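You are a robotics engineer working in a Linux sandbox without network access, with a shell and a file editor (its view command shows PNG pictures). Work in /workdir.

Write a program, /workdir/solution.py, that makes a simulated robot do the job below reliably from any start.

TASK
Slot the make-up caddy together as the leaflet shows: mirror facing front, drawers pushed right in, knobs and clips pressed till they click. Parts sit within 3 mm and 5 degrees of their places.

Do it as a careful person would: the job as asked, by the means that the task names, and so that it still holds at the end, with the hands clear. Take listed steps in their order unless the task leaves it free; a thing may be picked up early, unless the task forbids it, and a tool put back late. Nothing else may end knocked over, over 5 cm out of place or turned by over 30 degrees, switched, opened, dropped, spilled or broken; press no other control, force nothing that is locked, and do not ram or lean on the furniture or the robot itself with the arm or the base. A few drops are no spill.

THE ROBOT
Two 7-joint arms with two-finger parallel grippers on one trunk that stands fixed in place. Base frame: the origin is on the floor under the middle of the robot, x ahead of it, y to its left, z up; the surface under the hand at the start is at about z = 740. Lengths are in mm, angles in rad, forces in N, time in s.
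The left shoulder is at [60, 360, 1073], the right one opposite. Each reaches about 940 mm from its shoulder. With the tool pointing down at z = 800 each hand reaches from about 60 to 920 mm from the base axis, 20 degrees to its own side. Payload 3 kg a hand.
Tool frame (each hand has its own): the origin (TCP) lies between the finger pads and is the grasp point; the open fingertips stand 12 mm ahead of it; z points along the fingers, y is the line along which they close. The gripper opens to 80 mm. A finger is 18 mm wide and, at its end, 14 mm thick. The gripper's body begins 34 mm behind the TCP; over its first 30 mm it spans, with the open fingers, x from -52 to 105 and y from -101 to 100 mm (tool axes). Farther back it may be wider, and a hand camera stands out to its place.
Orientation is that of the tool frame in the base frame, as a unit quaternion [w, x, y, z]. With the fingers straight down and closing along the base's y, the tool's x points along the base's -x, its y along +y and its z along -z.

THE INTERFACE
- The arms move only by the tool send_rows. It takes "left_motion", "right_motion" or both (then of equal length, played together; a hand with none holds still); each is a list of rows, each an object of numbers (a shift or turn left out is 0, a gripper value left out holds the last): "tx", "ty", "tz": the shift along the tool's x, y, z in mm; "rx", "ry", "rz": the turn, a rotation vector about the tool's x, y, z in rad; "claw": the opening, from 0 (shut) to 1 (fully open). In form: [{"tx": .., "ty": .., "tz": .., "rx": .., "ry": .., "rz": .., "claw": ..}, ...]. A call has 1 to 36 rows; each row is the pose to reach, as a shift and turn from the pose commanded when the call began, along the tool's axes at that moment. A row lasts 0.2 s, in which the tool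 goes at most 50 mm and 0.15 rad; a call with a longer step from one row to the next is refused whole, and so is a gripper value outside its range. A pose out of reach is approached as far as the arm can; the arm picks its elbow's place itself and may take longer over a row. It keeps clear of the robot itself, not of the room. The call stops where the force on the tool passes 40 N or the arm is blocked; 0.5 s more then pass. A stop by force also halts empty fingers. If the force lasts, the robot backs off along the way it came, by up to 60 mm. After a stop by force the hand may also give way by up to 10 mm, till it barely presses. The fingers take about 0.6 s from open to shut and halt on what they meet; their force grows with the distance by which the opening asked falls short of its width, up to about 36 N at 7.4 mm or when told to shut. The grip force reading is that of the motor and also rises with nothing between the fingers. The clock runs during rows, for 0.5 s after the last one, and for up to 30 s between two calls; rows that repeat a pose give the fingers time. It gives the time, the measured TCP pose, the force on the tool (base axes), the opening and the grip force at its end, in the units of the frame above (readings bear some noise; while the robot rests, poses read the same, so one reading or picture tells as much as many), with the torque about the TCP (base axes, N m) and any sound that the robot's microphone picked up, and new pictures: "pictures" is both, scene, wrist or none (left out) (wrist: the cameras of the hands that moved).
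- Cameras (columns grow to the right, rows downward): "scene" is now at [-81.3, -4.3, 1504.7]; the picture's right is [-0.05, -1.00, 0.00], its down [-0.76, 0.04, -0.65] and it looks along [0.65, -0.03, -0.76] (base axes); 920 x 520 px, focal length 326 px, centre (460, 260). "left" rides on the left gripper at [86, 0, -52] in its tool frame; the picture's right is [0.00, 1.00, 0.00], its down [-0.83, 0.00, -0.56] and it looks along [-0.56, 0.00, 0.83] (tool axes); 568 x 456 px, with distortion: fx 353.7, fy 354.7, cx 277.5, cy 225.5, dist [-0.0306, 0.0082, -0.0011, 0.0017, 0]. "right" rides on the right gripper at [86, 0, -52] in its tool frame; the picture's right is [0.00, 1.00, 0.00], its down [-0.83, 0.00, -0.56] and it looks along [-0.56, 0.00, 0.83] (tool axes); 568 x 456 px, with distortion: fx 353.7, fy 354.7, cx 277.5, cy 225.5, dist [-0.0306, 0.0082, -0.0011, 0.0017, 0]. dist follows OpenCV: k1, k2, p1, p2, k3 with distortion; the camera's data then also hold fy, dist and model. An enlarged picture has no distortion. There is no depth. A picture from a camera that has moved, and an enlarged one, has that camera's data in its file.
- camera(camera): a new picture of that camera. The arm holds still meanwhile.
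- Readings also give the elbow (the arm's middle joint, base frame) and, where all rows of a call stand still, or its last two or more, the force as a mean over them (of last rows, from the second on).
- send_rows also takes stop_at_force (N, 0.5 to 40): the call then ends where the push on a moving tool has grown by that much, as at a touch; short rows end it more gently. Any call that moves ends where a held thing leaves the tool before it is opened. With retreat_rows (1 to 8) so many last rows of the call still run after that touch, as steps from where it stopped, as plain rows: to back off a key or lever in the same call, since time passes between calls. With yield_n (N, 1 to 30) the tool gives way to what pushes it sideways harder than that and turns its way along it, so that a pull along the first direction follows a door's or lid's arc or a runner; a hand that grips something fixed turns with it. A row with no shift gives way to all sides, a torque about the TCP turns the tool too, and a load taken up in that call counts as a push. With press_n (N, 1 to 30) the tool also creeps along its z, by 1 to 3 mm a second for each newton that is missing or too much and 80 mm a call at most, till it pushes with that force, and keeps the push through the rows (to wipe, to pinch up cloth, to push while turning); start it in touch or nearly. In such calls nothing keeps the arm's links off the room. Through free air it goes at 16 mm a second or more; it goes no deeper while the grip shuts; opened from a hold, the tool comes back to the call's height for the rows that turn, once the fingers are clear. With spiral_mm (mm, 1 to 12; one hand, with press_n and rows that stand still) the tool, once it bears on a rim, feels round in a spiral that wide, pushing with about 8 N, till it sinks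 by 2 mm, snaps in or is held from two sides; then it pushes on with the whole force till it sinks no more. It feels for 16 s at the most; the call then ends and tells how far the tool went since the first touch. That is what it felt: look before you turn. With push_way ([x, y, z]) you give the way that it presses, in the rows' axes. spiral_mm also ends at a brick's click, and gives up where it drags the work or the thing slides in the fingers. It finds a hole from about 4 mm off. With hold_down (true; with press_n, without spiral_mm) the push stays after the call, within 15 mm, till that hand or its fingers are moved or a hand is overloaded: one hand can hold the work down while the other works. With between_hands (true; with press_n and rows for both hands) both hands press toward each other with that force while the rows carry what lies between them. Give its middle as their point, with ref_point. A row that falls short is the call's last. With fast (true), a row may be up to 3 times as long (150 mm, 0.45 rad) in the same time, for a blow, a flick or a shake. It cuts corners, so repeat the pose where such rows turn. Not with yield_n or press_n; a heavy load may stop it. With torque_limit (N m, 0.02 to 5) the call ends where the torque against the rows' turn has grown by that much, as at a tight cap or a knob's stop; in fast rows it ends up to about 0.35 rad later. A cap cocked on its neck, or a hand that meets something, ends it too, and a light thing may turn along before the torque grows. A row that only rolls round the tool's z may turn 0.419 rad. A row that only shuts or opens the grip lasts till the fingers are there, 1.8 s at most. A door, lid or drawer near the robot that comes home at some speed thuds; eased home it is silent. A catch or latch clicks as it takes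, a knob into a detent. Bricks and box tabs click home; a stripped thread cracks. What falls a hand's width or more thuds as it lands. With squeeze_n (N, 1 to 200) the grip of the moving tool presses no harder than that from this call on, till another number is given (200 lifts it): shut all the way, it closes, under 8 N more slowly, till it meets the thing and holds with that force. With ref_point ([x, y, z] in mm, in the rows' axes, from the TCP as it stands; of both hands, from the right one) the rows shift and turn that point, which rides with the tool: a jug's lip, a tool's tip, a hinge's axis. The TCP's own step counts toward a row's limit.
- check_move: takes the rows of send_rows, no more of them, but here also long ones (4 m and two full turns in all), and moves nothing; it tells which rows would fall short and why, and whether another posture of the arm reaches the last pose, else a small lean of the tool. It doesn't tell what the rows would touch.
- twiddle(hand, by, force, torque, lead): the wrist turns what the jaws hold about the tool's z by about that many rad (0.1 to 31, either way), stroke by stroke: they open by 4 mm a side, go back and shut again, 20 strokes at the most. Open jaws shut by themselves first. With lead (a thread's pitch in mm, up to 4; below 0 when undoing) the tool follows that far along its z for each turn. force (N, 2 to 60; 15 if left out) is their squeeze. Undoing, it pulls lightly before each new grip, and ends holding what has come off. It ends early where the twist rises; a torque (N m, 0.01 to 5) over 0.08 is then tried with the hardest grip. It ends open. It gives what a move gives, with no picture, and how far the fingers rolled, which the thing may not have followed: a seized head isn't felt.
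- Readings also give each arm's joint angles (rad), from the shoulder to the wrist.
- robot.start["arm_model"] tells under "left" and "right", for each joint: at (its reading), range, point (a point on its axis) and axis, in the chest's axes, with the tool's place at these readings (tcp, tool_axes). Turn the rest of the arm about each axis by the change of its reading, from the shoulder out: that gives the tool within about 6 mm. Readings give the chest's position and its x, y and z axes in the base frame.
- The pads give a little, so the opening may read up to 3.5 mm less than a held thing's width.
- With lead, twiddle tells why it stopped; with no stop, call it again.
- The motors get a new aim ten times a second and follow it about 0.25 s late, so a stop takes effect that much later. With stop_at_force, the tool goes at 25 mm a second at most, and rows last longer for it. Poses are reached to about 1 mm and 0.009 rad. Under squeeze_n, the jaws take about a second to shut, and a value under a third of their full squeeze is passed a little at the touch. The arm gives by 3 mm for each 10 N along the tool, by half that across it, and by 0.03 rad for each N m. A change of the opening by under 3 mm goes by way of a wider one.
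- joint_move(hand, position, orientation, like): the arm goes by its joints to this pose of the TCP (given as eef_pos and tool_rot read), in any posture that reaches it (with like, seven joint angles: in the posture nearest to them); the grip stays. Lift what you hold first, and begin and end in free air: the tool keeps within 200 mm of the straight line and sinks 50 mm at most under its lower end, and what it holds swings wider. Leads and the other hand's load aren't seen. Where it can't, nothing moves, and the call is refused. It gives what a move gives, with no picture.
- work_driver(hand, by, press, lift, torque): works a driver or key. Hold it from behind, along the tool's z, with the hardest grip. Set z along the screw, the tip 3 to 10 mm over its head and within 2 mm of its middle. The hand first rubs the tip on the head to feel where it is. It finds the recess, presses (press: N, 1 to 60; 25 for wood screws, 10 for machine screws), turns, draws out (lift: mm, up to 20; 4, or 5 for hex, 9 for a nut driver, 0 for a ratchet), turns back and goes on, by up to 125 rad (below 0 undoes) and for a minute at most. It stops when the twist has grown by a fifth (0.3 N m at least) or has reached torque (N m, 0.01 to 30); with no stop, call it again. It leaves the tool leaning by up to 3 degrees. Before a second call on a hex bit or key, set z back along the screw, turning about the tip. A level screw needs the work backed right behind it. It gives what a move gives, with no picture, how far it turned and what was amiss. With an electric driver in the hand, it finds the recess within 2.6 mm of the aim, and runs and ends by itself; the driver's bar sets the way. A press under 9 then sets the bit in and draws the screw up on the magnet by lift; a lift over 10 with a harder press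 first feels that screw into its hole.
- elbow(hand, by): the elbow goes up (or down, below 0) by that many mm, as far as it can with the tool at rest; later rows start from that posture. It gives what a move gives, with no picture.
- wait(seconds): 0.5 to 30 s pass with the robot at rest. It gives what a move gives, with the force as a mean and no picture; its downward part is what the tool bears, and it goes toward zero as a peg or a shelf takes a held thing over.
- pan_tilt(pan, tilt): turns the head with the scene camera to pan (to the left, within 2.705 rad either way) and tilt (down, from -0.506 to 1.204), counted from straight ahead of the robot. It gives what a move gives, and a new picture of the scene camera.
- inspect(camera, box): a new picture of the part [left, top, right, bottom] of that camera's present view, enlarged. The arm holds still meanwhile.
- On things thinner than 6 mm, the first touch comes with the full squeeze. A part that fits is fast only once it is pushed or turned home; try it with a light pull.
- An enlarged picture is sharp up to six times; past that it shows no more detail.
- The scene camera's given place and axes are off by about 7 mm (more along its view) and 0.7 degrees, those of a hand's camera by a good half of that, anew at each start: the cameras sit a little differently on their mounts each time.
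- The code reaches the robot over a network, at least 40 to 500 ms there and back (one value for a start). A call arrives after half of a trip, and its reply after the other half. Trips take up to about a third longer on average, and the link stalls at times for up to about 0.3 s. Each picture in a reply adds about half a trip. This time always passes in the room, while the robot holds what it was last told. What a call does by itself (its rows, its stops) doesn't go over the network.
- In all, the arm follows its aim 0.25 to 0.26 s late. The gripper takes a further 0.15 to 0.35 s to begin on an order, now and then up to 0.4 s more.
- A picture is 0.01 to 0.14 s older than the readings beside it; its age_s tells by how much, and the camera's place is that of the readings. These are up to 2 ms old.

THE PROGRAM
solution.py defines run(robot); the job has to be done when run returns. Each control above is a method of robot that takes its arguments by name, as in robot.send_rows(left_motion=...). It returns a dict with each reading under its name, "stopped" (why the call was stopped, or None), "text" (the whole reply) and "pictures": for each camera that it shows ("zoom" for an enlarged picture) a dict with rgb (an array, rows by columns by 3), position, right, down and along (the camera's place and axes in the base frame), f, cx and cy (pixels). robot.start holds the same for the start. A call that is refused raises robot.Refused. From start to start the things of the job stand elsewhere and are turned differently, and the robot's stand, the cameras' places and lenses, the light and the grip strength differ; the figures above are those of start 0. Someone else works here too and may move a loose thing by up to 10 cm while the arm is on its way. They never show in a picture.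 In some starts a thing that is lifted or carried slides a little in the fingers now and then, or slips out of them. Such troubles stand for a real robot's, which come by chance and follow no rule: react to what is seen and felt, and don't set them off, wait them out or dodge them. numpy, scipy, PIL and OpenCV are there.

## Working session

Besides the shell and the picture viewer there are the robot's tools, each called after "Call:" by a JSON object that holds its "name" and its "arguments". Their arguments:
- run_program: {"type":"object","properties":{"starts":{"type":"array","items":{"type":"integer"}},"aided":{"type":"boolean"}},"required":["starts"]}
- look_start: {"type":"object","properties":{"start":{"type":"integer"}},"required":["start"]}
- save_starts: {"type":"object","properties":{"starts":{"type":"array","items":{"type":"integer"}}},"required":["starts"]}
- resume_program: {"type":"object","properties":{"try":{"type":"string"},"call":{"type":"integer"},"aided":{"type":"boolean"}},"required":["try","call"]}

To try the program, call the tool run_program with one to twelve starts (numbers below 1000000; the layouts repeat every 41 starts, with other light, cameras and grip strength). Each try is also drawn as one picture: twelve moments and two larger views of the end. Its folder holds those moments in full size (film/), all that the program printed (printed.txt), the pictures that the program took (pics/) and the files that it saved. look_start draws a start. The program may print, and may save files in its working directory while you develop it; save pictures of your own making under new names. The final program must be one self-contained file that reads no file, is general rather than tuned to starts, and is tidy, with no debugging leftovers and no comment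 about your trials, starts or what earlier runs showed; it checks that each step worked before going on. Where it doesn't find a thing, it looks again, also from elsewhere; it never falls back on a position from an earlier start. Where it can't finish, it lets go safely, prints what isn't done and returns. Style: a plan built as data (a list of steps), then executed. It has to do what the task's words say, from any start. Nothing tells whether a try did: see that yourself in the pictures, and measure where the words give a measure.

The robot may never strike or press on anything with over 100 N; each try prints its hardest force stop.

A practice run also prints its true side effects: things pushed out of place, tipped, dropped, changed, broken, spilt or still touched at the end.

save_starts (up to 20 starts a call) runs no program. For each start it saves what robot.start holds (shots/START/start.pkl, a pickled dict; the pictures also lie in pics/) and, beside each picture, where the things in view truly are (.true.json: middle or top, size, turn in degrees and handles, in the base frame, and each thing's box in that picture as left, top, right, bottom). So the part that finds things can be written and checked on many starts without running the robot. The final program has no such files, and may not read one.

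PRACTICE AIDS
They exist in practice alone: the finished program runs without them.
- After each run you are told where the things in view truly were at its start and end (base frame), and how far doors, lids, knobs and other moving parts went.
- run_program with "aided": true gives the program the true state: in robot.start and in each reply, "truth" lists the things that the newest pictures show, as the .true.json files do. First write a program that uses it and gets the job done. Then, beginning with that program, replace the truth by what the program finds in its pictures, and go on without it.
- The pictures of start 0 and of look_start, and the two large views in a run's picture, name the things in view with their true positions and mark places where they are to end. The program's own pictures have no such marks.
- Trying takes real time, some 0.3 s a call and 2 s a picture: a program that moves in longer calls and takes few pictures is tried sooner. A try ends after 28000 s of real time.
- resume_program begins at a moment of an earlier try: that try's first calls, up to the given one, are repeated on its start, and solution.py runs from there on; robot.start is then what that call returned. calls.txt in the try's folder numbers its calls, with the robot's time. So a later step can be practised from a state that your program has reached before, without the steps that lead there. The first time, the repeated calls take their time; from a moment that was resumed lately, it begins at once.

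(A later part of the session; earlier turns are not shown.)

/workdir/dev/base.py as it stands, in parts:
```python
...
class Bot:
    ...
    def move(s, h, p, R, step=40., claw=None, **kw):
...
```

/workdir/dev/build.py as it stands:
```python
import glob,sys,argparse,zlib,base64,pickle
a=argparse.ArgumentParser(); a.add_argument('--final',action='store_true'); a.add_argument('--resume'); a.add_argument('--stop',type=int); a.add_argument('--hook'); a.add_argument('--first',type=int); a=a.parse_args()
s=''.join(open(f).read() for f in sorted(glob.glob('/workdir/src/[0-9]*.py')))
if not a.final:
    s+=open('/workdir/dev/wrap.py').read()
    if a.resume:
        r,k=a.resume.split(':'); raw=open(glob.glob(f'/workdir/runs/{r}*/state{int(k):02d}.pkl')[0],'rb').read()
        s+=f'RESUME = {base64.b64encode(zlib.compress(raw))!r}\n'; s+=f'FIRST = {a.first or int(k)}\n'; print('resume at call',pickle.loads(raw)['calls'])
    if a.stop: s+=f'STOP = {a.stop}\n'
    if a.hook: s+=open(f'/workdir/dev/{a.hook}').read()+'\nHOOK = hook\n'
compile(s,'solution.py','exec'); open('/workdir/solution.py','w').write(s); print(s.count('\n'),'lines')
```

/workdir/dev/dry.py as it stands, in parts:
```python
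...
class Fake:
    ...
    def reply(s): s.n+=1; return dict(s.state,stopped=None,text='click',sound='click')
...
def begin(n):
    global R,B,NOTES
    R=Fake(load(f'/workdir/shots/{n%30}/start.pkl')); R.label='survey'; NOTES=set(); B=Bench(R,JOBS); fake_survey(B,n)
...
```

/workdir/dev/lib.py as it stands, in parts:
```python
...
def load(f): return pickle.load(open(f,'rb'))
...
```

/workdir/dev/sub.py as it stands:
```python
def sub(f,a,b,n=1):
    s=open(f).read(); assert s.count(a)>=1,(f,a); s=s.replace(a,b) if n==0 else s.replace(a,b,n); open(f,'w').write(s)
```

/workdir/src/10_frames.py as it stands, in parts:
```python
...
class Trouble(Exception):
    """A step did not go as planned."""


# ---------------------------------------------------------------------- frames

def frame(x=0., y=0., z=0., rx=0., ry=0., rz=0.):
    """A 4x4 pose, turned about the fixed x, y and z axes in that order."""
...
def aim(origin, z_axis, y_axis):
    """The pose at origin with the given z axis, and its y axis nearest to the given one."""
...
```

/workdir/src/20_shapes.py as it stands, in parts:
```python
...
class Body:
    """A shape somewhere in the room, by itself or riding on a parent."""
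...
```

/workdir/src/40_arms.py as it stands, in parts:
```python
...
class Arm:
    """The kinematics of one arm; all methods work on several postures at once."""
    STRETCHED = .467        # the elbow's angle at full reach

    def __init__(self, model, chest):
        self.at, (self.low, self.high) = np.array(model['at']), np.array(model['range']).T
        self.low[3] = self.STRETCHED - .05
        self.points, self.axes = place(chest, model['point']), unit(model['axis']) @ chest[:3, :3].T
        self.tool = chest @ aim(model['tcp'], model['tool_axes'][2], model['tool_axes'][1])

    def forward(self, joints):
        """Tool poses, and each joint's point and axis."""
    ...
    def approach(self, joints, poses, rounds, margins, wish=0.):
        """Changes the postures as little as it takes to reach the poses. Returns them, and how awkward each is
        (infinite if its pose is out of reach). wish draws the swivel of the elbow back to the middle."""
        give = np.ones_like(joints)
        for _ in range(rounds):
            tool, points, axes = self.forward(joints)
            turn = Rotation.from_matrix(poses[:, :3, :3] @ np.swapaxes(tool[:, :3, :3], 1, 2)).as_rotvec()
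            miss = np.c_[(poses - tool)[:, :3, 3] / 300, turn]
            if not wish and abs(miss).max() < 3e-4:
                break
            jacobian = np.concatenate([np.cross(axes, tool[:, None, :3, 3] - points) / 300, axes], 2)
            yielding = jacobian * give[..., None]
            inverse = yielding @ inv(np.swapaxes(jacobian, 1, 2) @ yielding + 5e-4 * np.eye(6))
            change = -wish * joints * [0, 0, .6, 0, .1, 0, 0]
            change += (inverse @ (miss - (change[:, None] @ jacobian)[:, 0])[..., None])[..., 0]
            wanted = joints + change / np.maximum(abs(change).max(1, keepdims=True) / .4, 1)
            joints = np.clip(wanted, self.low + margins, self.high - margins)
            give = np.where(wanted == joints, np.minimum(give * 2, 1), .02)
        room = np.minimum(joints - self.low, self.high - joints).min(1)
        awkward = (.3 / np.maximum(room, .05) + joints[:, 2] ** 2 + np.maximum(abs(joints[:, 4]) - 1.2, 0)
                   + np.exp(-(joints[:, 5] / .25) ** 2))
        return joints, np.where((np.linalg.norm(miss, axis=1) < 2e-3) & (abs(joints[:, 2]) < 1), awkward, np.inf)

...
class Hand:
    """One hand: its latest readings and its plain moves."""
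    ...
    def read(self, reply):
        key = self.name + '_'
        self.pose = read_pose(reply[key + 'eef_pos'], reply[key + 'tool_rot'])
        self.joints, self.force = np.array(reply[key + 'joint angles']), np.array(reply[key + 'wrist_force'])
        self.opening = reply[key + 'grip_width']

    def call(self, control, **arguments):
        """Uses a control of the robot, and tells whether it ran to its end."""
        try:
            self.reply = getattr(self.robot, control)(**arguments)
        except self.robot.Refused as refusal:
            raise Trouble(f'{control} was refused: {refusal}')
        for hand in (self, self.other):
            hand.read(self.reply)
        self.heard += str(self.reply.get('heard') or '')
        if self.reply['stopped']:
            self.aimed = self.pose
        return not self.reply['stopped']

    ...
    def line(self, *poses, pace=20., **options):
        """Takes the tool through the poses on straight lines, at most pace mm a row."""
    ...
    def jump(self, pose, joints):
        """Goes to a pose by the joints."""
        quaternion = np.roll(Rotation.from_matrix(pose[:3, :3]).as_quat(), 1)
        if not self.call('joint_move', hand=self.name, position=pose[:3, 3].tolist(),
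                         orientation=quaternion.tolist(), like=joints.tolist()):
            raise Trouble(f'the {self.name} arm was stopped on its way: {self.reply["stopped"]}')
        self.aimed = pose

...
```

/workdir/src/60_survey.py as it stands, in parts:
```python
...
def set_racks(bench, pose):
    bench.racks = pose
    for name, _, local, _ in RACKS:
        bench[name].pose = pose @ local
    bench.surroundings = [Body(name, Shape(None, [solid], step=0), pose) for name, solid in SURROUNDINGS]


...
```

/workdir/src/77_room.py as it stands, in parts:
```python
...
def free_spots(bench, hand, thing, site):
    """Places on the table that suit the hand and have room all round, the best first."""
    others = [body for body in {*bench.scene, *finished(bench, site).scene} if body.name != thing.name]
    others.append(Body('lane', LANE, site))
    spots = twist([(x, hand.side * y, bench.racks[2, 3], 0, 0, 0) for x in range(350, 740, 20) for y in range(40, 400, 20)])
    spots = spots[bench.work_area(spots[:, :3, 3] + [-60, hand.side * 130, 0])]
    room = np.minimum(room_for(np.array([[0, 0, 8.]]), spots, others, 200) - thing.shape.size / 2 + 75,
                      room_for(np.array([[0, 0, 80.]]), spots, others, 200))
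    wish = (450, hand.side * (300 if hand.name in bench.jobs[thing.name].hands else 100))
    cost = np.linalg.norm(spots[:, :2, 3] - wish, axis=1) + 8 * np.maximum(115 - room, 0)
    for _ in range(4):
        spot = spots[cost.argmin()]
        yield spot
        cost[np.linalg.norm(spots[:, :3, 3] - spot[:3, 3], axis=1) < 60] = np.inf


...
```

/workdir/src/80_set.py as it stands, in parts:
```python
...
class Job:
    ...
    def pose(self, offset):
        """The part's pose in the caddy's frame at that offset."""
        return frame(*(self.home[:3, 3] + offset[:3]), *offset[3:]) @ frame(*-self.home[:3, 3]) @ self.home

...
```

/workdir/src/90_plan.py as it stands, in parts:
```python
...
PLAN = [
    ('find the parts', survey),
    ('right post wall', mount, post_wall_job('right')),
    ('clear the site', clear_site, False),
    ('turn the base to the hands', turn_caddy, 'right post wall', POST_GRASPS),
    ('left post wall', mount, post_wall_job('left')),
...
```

```bash
cd /workdir; cat dev/dry.py; grep -h "refused" runs/*/log.txt | sort | uniq -c
```

```text
"""kinematic dry run with perfect perception: python dev/dry.py starts..."""
import sys,os
os.environ['OMP_NUM_THREADS']=os.environ['OPENBLAS_NUM_THREADS']='1'
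exec(open('/workdir/dev/lib.py').read())
import traceback,builtins
V='-v' in sys.argv
class Fake:
    class Refused(Exception): pass
    def __init__(s,start):
        s.start=start; s.state={k:v for k,v in start.items() if k not in('pictures',)}; s.n=0; s.worst={}
    def put(s,h,pose,q):
        s.state[h+'_eef_pos']=pose[:3,3]; s.state[h+'_tool_rot']=np.roll(Rotation.from_matrix(pose[:3,:3]).as_quat(),1); s.state[h+'_joint angles']=q
    def reply(s): s.n+=1; return dict(s.state,stopped=None,text='click',sound='click')
    def joint_move(s,hand,position,orientation,like):
        s.put(hand,read_pose(position,orientation),like); return s.reply()
    def wait(s,seconds): return s.reply()
    def send_rows(s,**k):
        for h in('left','right'):
            rows=k.get(h+'_motion')
            if not rows: continue
            H=getattr(B,h); P=H.pose@twist([[r.get(a,0)*f for a,f in zip(('tx','ty','tz','rx','ry','rz'),[1]*3+[180/np.pi]*3)] for r in rows])
            (q,),(aw,)=H.arm.follow(np.array([[H.pose,*P]]),H.joints[None]); q,aw=q[1:],aw[1:]
            if np.isinf(aw).any() or abs(np.diff(np.r_[H.joints[None],q],axis=0)).max()>1.2: note(f'{h} rows infeasible at {P[-1][:3,3]} jump {abs(np.diff(np.r_[H.joints[None],q],axis=0)).max(0)}')
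            if 'tx' in rows[0]:
                c=H.clearance(P,q,H.other.bodies(),20).min()
                if c<10: note(f'{h} near other arm {c:.0f}')
                load,H.load=H.load,None
                for b in B.scene+B.surroundings:
                    if b is load or (s.label=='turn the base to the hands' and load): continue
                    c=H.clearance(P,q,[b],3).min()
                    if c<.5 and not(H.opening<1): note(f'{h} hand touches {b.name} {c:.1f}')
                H.load=load
            s.put(h,P[-1],q[-1])
            if 'claw' in rows[-1]:
                w=rows[-1]['claw']*80
                if w==0 and GR[0] and GR[0].width and sys._getframe(4).f_code.co_name=='grip': w=GR[0].width-.5
                s.state[h+'_grip_width']=w
        return s.reply()
def note(m):
    if (R.label,m[:28]) not in NOTES: NOTES.add((R.label,m[:28])); builtins.print('   !',R.label,':',m)
GR=[None]; _bg=best_grasp
def best_grasp(bench,hand,part,*a):
    t=time.time(); m,g=_bg(bench,hand,part,*a); GR[0]=g
    if V or (g and m<-6 and sys._getframe(1).f_code.co_name=='grip'): builtins.print(f'     {hand.name} {part.name} {m:.1f} {time.time()-t:.1f}s',g and f'{g.pose[:3,3]} z {g.pose[:3,2]} x {g.pose[:3,0]} turn {g.turn} lean {g.lean}')
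    if (not g or m<-6.5) and W and (sys._getframe(1).f_code.co_name=='grip' or sys._getframe(3).f_code.co_name=='make_room' or sys._getframe(1).f_code.co_name=='reach_for'): why(bench,hand,part,*a)
    return m,g
W='-w' in sys.argv
def why(bench,hand,part,grasps,later,along=()):
    out=[]
    for g in grasps:
        poses=np.array([backed(g.seat(part)@g.pose,d) for d in(70,25,0)]+[p@g.pose for p in later]+[backed(later[-1]@g.pose,30)])
        q,aw=[np.concatenate(r,1)[0] for r in zip(*map(hand.arm.follow,[poses[None,:3],poses[None,3:]]))]; bad=[]
        for b in bench.obstacles(hand,[part]):
            c=hand.clearance(poses,q,[b],5,g.opening)
            if c.min()<2.5: bad.append((round(c.min(),1),b.name,int(c.argmin())))
        out.append((np.isinf(aw).any()*100-min([b[0] for b in bad]+[3]),f'        {g.pose[:3,3]} z {g.pose[:3,2]} x {g.pose[:3,0]} t{g.turn} l{g.lean} aw {aw.max():.1f}@{aw.argmax()} '+' '.join(f'{n}@{k}:{c:.1f}' for c,n,k in sorted(bad)[:4])))
    builtins.print('      why',part.name); [builtins.print(o[1]) for o in sorted(out)[:6]]
_fw=Bench.free_way
def fw(self,hand,goal,posture):
    r=_fw(self,hand,goal,posture); obstacles=self.obstacles(hand)+hand.other.bodies()
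    if r is None and '-n' in sys.argv:
        q=np.linspace(hand.joints,posture,20); P=hand.arm.forward(q)[0]
        builtins.print('      no way',hand.name,hand.pose[:3,3],'->',goal[:3,3],goal[:3,2],hand.joints,posture,[(b.name,hand.clearance(P,q,[b],30).round().tolist()) for b in obstacles if hand.clearance(P,q,[b],30).min()<24])
    return r
Bench.free_way=fw
def fake_locate(self,bodies,spot,radius=0):
    for b in bodies:
        if b.shape is KNOB and b.pose[2,2]>-.9: z=b.pose[:3,2]; b.pose=frame(*b.pose[:2,3],740,rz=np.degrees(np.arctan2(z[1],z[0])))@frame(z=6.5,ry=88)
Bench.locate=fake_locate
_sa=set_aside
def set_aside(bench,thing,site):
    a=thing.middle; t=time.time(); r=_sa(bench,thing,site); builtins.print('     aside',R.label,':',thing.name,a,'->',thing.middle,r,f'{time.time()-t:.0f}s'); return r
def fit(gs,views,scene):
    for g in gs: g.support=1.
    return 1.
refine=fit
Hand.picture=lambda s,p: 1
if not V: print=lambda *a: None
def fake_survey(bench,n):
    dice=np.random.default_rng(n)
    t=json.load(open(f'/workdir/shots/{n%30}/pics/000_scene.true.json')); t=t['things'] if isinstance(t,dict) else t
    get=lambda name:[x for x in t if x['name']==name]
    for h in(bench.left,bench.right): h.line(raised(h.pose,max(1070-h.pose[2,3],1))); bench.park(h)
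    for name,shape,_,parts in RACKS:
        bench.things[name]=Body(name,shape); bench.things.update({p:Body(p,f,pose,bench[name]) for p,f,pose in parts})
    set_racks(bench,frame(*get('long back board')[0]['centre'][:2],740))
    bench.things.update({name:Body(name,shape) for name,shape in {**LARGE_THINGS,**SMALL_THINGS}.items()})
    at=lambda x,z,d=0: frame(*x['centre'][:2],z,rz=x['yaw']+d)
    bench['base'].pose=at(get('caddy base')[0],752,0)
    if n>=30: bench['base'].pose=bench['base'].pose@frame(rz=180)
    for nm,x in zip(('lower drawer','upper drawer'),get('small drawer')): bench[nm].pose=at(x,740)
    bench['cup'].pose=at(get('brush cup')[0],740); bench['shelf'].pose=at(get('drawer shelf')[0],756); bench['window board'].pose=at(get('window board')[0],756)
    bench['upper knob'].pose=bench.racks@frame(-45.5,-25,22); bench['lower knob'].pose=bench.racks@frame(-45.5,25,22)
    todo=[('left clip',frame()),('right clip',frame())]+[[],[('lower knob',frame(z=6.5,ry=88))],[('lower knob',frame(z=16,rx=180))]][n%3]
    for nm,rest in todo:
        bench[nm].local=None
        while 1:
            p=bench.racks@frame(dice.uniform(-200,-75),dice.uniform(-160,150),rz=dice.uniform(0,360))@rest
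            if room_for(bench[nm].shape.skin,p[None],bench.scene,20)[0]>GAP: break
        bench[nm].pose=p
GAP=12
for st in PLAN:
    if st[1] is mount: st[2].force=.01
_mis=misplacement; FIRST=set()
def misplacement(bench,hand,part):
    if (part.name,R) not in FIRST and '-p' in sys.argv and [st for st in PLAN if st[0]==part.name][0][2].pushes and 'drawer' not in part.name: FIRST.add((part.name,R)); part.local=raised(bench.jobs[part.name].home,3)
    return _mis(bench,hand,part)
def begin(n):
    global R,B,NOTES
    R=Fake(load(f'/workdir/shots/{n%30}/start.pkl')); R.label='survey'; NOTES=set(); B=Bench(R,JOBS); fake_survey(B,n)
for n in [int(a) for a in sys.argv[1:] if a[0]!='-']:
    t0=time.time(); begin(n)
    builtins.print('== start',n)
    for label,action,*args in PLAN[1:]:
        R.label=label
        if V: builtins.print('  ',label,f'{time.time()-t0:.0f}s')
        try: action(B,*args)
        except Trouble as e:
            builtins.print('   TROUBLE',label,':',e)
            for h in(B.left,B.right): h.load=None; h.busy=False; R.put(h.name,B.parking(h),h.arm.solve(B.parking(h))[0][0]); h.read(R.state); h.aimed=h.pose
            if action is mount: B[args[0].part].parent=B['base']; B[args[0].part].local=args[0].home
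    builtins.print('   site',untwist(B['base'].pose)[[0,1,5]],'calls',R.n,f'{time.time()-t0:.0f}s',flush=True)
      1 TROUBLE joint_move was refused: it found no way there; nothing moved
```

```bash
cd /workdir; cat > dev/replay.py <<'E'
"""dry run from a saved state: python dev/replay.py RUN STEP [N]"""
import sys
run,k=sys.argv[1],int(sys.argv[2]); N=int(sys.argv[3]) if len(sys.argv)>3 and sys.argv[3][0]!='-' else 1
sys.argv=[a for a in sys.argv if a[0]=='-']; sys.argv.insert(0,'x')
exec(open('/workdir/dev/dry.py').read())
st=load(glob.glob(f'/workdir/runs/{run}*/state{k:02d}.pkl')[0]); n=int(glob.glob(f'/workdir/runs/{run}*')[0].split('start')[1])
begin(n%41%30)
B.things={nm:Body(nm,eval(s),l) for nm,s,l,p in st['things']}
for nm,s,l,p in st['things']: B[nm].parent=B.things.get(p)
set_racks(B,st['racks'])
_j=Hand.jump
def jump(h,pose,q):
    P=h.arm.forward(np.linspace(h.joints,q,20))[0][:,:3,3]
    builtins.print('      jump',h.name,h.pose[:3,3],h.joints,'->',pose[:3,3],pose[:3,2],q,'low',P[:,2].min().round()); _j(h,pose,q)
Hand.jump=jump
for label,action,*args in PLAN[k:k+N]:
    R.label=label; builtins.print(label); action(B,*args)
E
python dev/replay.py 020 18 -v
```

```text
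Traceback (most recent call last):
  File "/workdir/dev/replay.py", line 6, in <module>
    st=load(glob.glob(f'/workdir/runs/{run}*/state{k:02d}.pkl')[0]); n=int(glob.glob(f'/workdir/runs/{run}*')[0].split('start')[1])
            ~~~~~~~~~~~~~~~~~~~~~~~~~~~~~~~~~~~~~~~~~~~~~~~~~~~^^^
IndexError: list index out of range
```

```bash
cd /workdir; sed -i 's/^run,k=sys.argv/RUN,K=sys.argv/; s/{run}/{RUN}/g; s/{k:02d}/{K:02d}/; s/PLAN\[k:k+N\]/PLAN[K:K+N]/' dev/replay.py; python dev/replay.py 020 18 -v
```

```text
upper knob
     right upper knob -inf 0.2s None
     right upper knob -3.4 0.5s [ 0.    3.13 -6.86] z [-0.   -0.39  0.92] x [-0.   -0.92 -0.39] turn 225 lean 0
     right upper knob -1.2 0.2s [ 0.    3.13 -6.86] z [-0.   -0.39  0.92] x [0.   0.92 0.39] turn 255 lean 0
     right upper knob -5.1 0.6s [ 0.    8.22 16.66] z [-0.   -0.91 -0.41] x [-0.   -0.41  0.91] turn 90 lean 0
     right upper knob -1.2 0.2s [ 0.    3.13 -6.86] z [-0.   -0.39  0.92] x [0.   0.92 0.39] turn 255 lean 0
      jump right [ 340. -390. 1140.] [-0.11 -0.91  0.    2.65 -0.    1.4  -0.11] -> [ 439.97 -371.91  827.18] [-0.38 -0.1  -0.92] [ 0.01  0.2  -0.01  2.52 -0.14  0.82 -3.29] low 827.0
      jump right [ 413.69 -379.17  900.  ] [ 0.   -0.06 -0.01  2.59 -0.13  1.   -3.33] -> [ 350.   -360.65  900.  ] [-0.   -0.75 -0.66] [ 0.4  -0.19  0.    2.86 -0.89  1.1  -0.49] low 895.0
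     aside upper knob : upper knob [ 410.7  -380.    750.83] -> [ 350.   -371.21  746.67] True 2s
     right upper knob -4.8 0.5s [ 0.    8.22 16.66] z [-0.   -0.91 -0.41] x [-0.   -0.41  0.91] turn 90 lean 0
     right upper knob -4.8 0.5s [ 0.    8.22 16.66] z [-0.   -0.91 -0.41] x [-0.   -0.41  0.91] turn 90 lean 0
      jump right [ 350.   -307.82 1215.  ] [ 0.49 -0.62  0.14  2.38 -0.63  1.86 -1.02] -> [ 350.   -408.8   992.93] [-0.    0.37 -0.93] [-0.36 -0.64  0.    2.87  0.41  1.08 -2.16] low 993.0
      jump right [ 350.   -382.57  783.3 ] [-0.13  0.14  0.04  2.86  1.15  0.42 -2.79] -> [ 486.38 -156.35  827.15] [ 0.01  0.41 -0.91] [ 0.38  0.26  0.06  2.48  1.07  0.42 -2.12] low 783.0
      jump left [ 340.  390. 1140.] [-0.1  -0.91 -0.    2.65 -0.    1.4  -0.1 ] -> [ 648.92 -111.16 1061.78] [-0.13 -0.   -0.99] [ 0.65  0.95  0.01  0.6   0.08  1.69 -2.48] low 1062.0
     left back board -3.2 0.2s [ 0.   13.76 74.  ] z [-0.   -0.87 -0.5 ] x [-0.   -0.5   0.87] turn 0 lean 0
      jump left [ 648.92 -111.16 1061.78] [ 0.65  0.95  0.01  0.6   0.08  1.69 -2.48] -> [488.44  63.28 945.  ] [-0.01 -0.87 -0.5 ] [0.34 0.11 0.05 2.43 1.55 0.94 0.7 ] low 945.0
      jump left [488.53  78.65 945.  ] [0.32 0.1  0.03 2.45 1.53 0.96 0.69] -> [ 646.91 -104.03 1062.17] [-0.13 -0.   -0.99] [ 0.64  0.87  0.01  0.75  0.08  1.63 -2.49] low 945.0
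upper knob: 2.1 mm and 0.0 degrees from its place
upper knob: 2.1 mm and 0.0 degrees from its place
upper knob: 2.1 mm and 0.0 degrees from its placeTraceback (most recent call last):
  File "/workdir/dev/replay.py", line 17, in <module>
    R.label=label; builtins.print(label); action(B,*args)
                                          ~~~~~~^^^^^^^^^
  File "/workdir/src/80_set.py", line 203, in mount
    raise Trouble(f'the {part.name} does not sit right')
Trouble: the upper knob does not sit right
```

```bash
cd /workdir; python - <<'E'
exec(open('dev/sub.py').read())
f='src/40_arms.py'
sub(f,"""        self.tool = chest @ aim(model['tcp'], model['tool_axes'][2], model['tool_axes'][1])
""","""        self.tool = chest @ aim(model['tcp'], model['tool_axes'][2], model['tool_axes'][1])
        self.barred = []        # postures that the robot has refused to take
""")
sub(f,"""                   + np.exp(-(joints[:, 5] / .25) ** 2))
        return joints, np.where((np.linalg.norm(miss, axis=1) < 2e-3) & (abs(joints[:, 2]) < 1), awkward, np.inf)""",
"""                   + np.exp(-(joints[:, 5] / .25) ** 2) + 20 * np.maximum(joints[:, 3] - self.FOLDED, 0))
        for posture in self.barred:
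            awkward += 10 * (abs(joints - posture).max(1) < .3)
        return joints, np.where((np.linalg.norm(miss, axis=1) < 2e-3) & (abs(joints[:, 2]) < 1), awkward, np.inf)""")
sub(f,"    STRETCHED = .467        # the elbow's angle at full reach\n","    STRETCHED, FOLDED = .467, 2.65      # the elbow's angle at full reach, and where the hand gets near the trunk\n")
sub(f,"""        if not self.call('joint_move', hand=self.name, position=pose[:3, 3].tolist(),
                         orientation=quaternion.tolist(), like=joints.tolist()):
            raise Trouble(f'the {self.name} arm was stopped on its way: {self.reply["stopped"]}')
        self.aimed = pose""","""        try:
            arrived = self.call('joint_move', hand=self.name, position=pose[:3, 3].tolist(),
                                orientation=quaternion.tolist(), like=joints.tolist())
        except Refusal:
            self.arm.barred.append(joints)
            arrived = self.line(*self.arm.forward(np.linspace(self.joints, joints, 12)[1:-1])[0], pose)
        if not arrived:
            raise Trouble(f'the {self.name} arm was stopped on its way')
        self.aimed = pose""")
sub(f,"raise Trouble(f'{control} was refused: {refusal}')","raise Refusal(f'{control} was refused: {refusal}')")
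f='src/10_frames.py'
sub(f,'''    """A step did not go as planned."""
''','''    """A step did not go as planned."""


class Refusal(Trouble):
    """The robot would not make a move."""
''')
f='src/77_room.py'
sub(f,"for x in range(350, 740, 20)","for x in range(390, 740, 20)")
E
python - <<'E'
exec(open('/workdir/dev/lib.py').read())
st=load('/workdir/shots/0/start.pkl'); print(st['arm_model']['right']['range'])
E
python dev/replay.py 020 18 -v 2>&1 | head -20 | cut -c1-220;  python dev/build.py --resume 017_start0:14
```

```text
[[-2.86234, 2.86234], [-1.72788, 1.72788], [-2.86234, 2.86234], [0.10472, 3.03687], [-2.86234, 2.86234], [-0.57596, 3.12414], [-3.64774, 2.07694]]
upper knob
     right upper knob -inf 0.2s None
     right upper knob -4.9 0.5s [ 0.    3.13 -6.86] z [-0.   -0.39  0.92] x [-0.   -0.92 -0.39] turn 225 lean 0
     right upper knob -0.8 0.2s [ 0.    3.13 -6.86] z [-0.   -0.39  0.92] x [0.   0.92 0.39] turn 270 lean 0
     right upper knob -3.5 0.5s [ 0.    8.86 14.56] z [-0.   -0.98 -0.17] x [ 0.   -0.17  0.98] turn 90 lean 0
     right upper knob -0.8 0.2s [ 0.    3.13 -6.86] z [-0.   -0.39  0.92] x [0.   0.92 0.39] turn 270 lean 0
      jump right [ 340. -390. 1140.] [-0.11 -0.91  0.    2.65 -0.    1.4  -0.11] -> [ 441.06 -379.79  827.18] [-0.39 -0.   -0.92] [-0.04  0.2  -0.    2.5  -0.03  0.83 -3.17] low 827.0
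      jump right [ 413.8  -379.98  900.  ] [-0.04 -0.05 -0.    2.58 -0.03  1.01 -3.18] -> [ 450.   -360.65  900.  ] [-0.   -0.75 -0.66] [ 0.33  0.05 -0.02  2.58 -0.94  1.09 -0.56] low 893.0
     aside upper knob : upper knob [ 410.7  -380.    750.83] -> [ 450.   -371.21  746.67] True 2s
     right upper knob -3.4 0.5s [ 0.    8.86 14.56] z [-0.   -0.98 -0.17] x [ 0.   -0.17  0.98] turn 90 lean 0
     right upper knob -3.4 0.5s [ 0.    8.86 14.56] z [-0.   -0.98 -0.17] x [ 0.   -0.17  0.98] turn 90 lean 0
      jump right [ 450.   -307.82  803.38] [ 0.38  0.37  0.03  2.45 -0.96  1.02 -0.35] -> [ 450.   -390.2   825.18] [-0.    0.14 -0.99] [-0.09  0.12  0.02  2.72  0.42  0.34 -2.03] low 794.0
      jump right [ 450.   -380.45  783.87] [-0.1   0.26  0.09  2.69  0.55  0.23 -2.13] -> [ 486.4  -154.26  827.79] [ 0.    0.17 -0.98] [ 0.41  0.25  0.05  2.51  0.46  0.33 -1.53] low 784.0
      jump left [ 340.  390. 1140.] [-0.1  -0.91 -0.    2.65 -0.    1.4  -0.1 ] -> [ 648.92 -111.16 1061.78] [-0.13 -0.   -0.99] [ 0.65  0.95  0.01  0.6   0.08  1.69 -2.48] low 1062.0
     left back board -3.2 0.2s [ 0.   13.76 74.  ] z [-0.   -0.87 -0.5 ] x [-0.   -0.5   0.87] turn 0 lean 0
      jump left [ 648.92 -111.16 1061.78] [ 0.65  0.95  0.01  0.6   0.08  1.69 -2.48] -> [488.44  63.28 945.  ] [-0.01 -0.87 -0.5 ] [0.34 0.11 0.05 2.43 1.55 0.94 0.7 ] low 945.0
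      jump left [488.53  78.65 945.  ] [0.32 0.1  0.03 2.45 1.53 0.96 0.69] -> [ 646.91 -104.03 1062.17] [-0.13 -0.   -0.99] [ 0.64  0.87  0.01  0.75  0.08  1.63 -2.49] low 945.0
upper knob: 2.1 mm and 0.0 degrees from its place
upper knob: 2.1 mm and 0.0 degrees from its place
upper knob: 2.1 mm and 0.0 degrees from its place
resume at call 441
2055 lines
```

Call:
{"name": "resume_program", "arguments": {"try": "017_start0", "call": 441, "aided": true}}

```text
start 0: the program ran to its end; ended at 1655 s after 331 calls; force stops 0; side effects: kit clip left is still touched; picture: runs/021_start0/film.png
truly, at the start (base frame, mm): caddy base middle [478.0, -66.0, 746.0], turned -143.0 degrees; sloping side wall middle [578.0, 238.0, 792.0], turned -90.0 degrees; left post wall middle [578.0, 151.0, 830.0], turned -90.0 degrees; sloping side wall middle [578.0, 196.0, 792.0], turned -90.0 degrees; right post wall middle [578.0, 115.0, 830.0], turned -90.0 degrees; pocket front middle [701.0, 240.0, 772.0], turned 90.0 degrees; pocket divider middle [746.0, 240.0, 782.0], turned 90.0 degrees; pocket front middle [701.0, 144.0, 772.0], turned -90.0 degrees; pocket divider middle [746.0, 144.0, 782.0], turned -90.0 degrees; arched mirror middle [790.0, 192.0, 783.0], turned -90.0 degrees; long back board middle [793.0, -75.0, 788.0], turned -90.0 degrees; drawer shelf middle [726.0, -290.0, 758.0], turned -90.0 degrees; window board middle [724.0, -427.0, 758.0], turned -90.0 degrees; small drawer middle [583.0, -301.0, 759.0], turned -99.0 degrees; small drawer middle [555.0, -442.0, 759.0], turned -67.0 degrees; brush cup middle [702.0, 384.0, 790.0], turned 4.0 degrees
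truly, at the end (base frame, mm): caddy base middle [489.0, -20.0, 746.0], turned -2.0 degrees; sloping side wall middle [376.0, -17.0, 790.0], turned -2.0 degrees; left post wall middle [443.0, -19.0, 828.0], turned -2.0 degrees; sloping side wall middle [603.0, -23.0, 790.0], turned -2.0 degrees; right post wall middle [535.0, -21.0, 828.0], turned -2.0 degrees; pocket front middle [400.0, -64.0, 770.0], turned 178.0 degrees; pocket divider middle [402.0, -18.0, 780.0], turned 178.0 degrees; pocket front middle [576.0, -69.0, 770.0], turned -1.0 degrees; pocket divider middle [577.0, -23.0, 780.0], turned -2.0 degrees; arched mirror middle [490.0, 0.0, 901.0], turned -2.0 degrees; long back board middle [491.0, 27.0, 794.0], turned 178.0 degrees; drawer shelf middle [489.0, -24.0, 798.0], turned -2.0 degrees; window board middle [489.0, -27.0, 843.0], turned -2.0 degrees; small drawer middle [489.0, -26.0, 820.0], turned -2.0 degrees; small drawer middle [489.0, -27.0, 771.0], turned -2.0 degrees; brush cup middle [407.0, 174.0, 759.0], turned 10.0 degrees
window board: 0.6 mm and 0.5 degrees from its place
lower drawer: 41.3 mm and 0.1 degrees from its place
lower drawer: 0.8 mm and 0.2 degrees from its place
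upper drawer: 44.6 mm and 3.2 degrees from its place
upper drawer: 2.2 mm and 1.2 degrees from its place
upper drawer: 2.0 mm and 1.6 degrees from its place
TROUBLE the upper drawer does not sit right
lower knob: 13.6 mm and 1.1 degrees from its place
lower knob: 13.6 mm and 1.7 degrees from its place
lower knob: 13.7 mm and 1.4 degrees from its place
TROUBLE the lower knob does not sit right
upper knob: 0.7 mm and 1.4 degrees from its place
mirror: 1.0 mm and 0.4 degrees from its place
right clip: 1.4 mm and 1.1 degrees from its place
TROUBLE the left clip does not go in
Stopped: the left clip does not go in.
Not done: left clip; cup.
```

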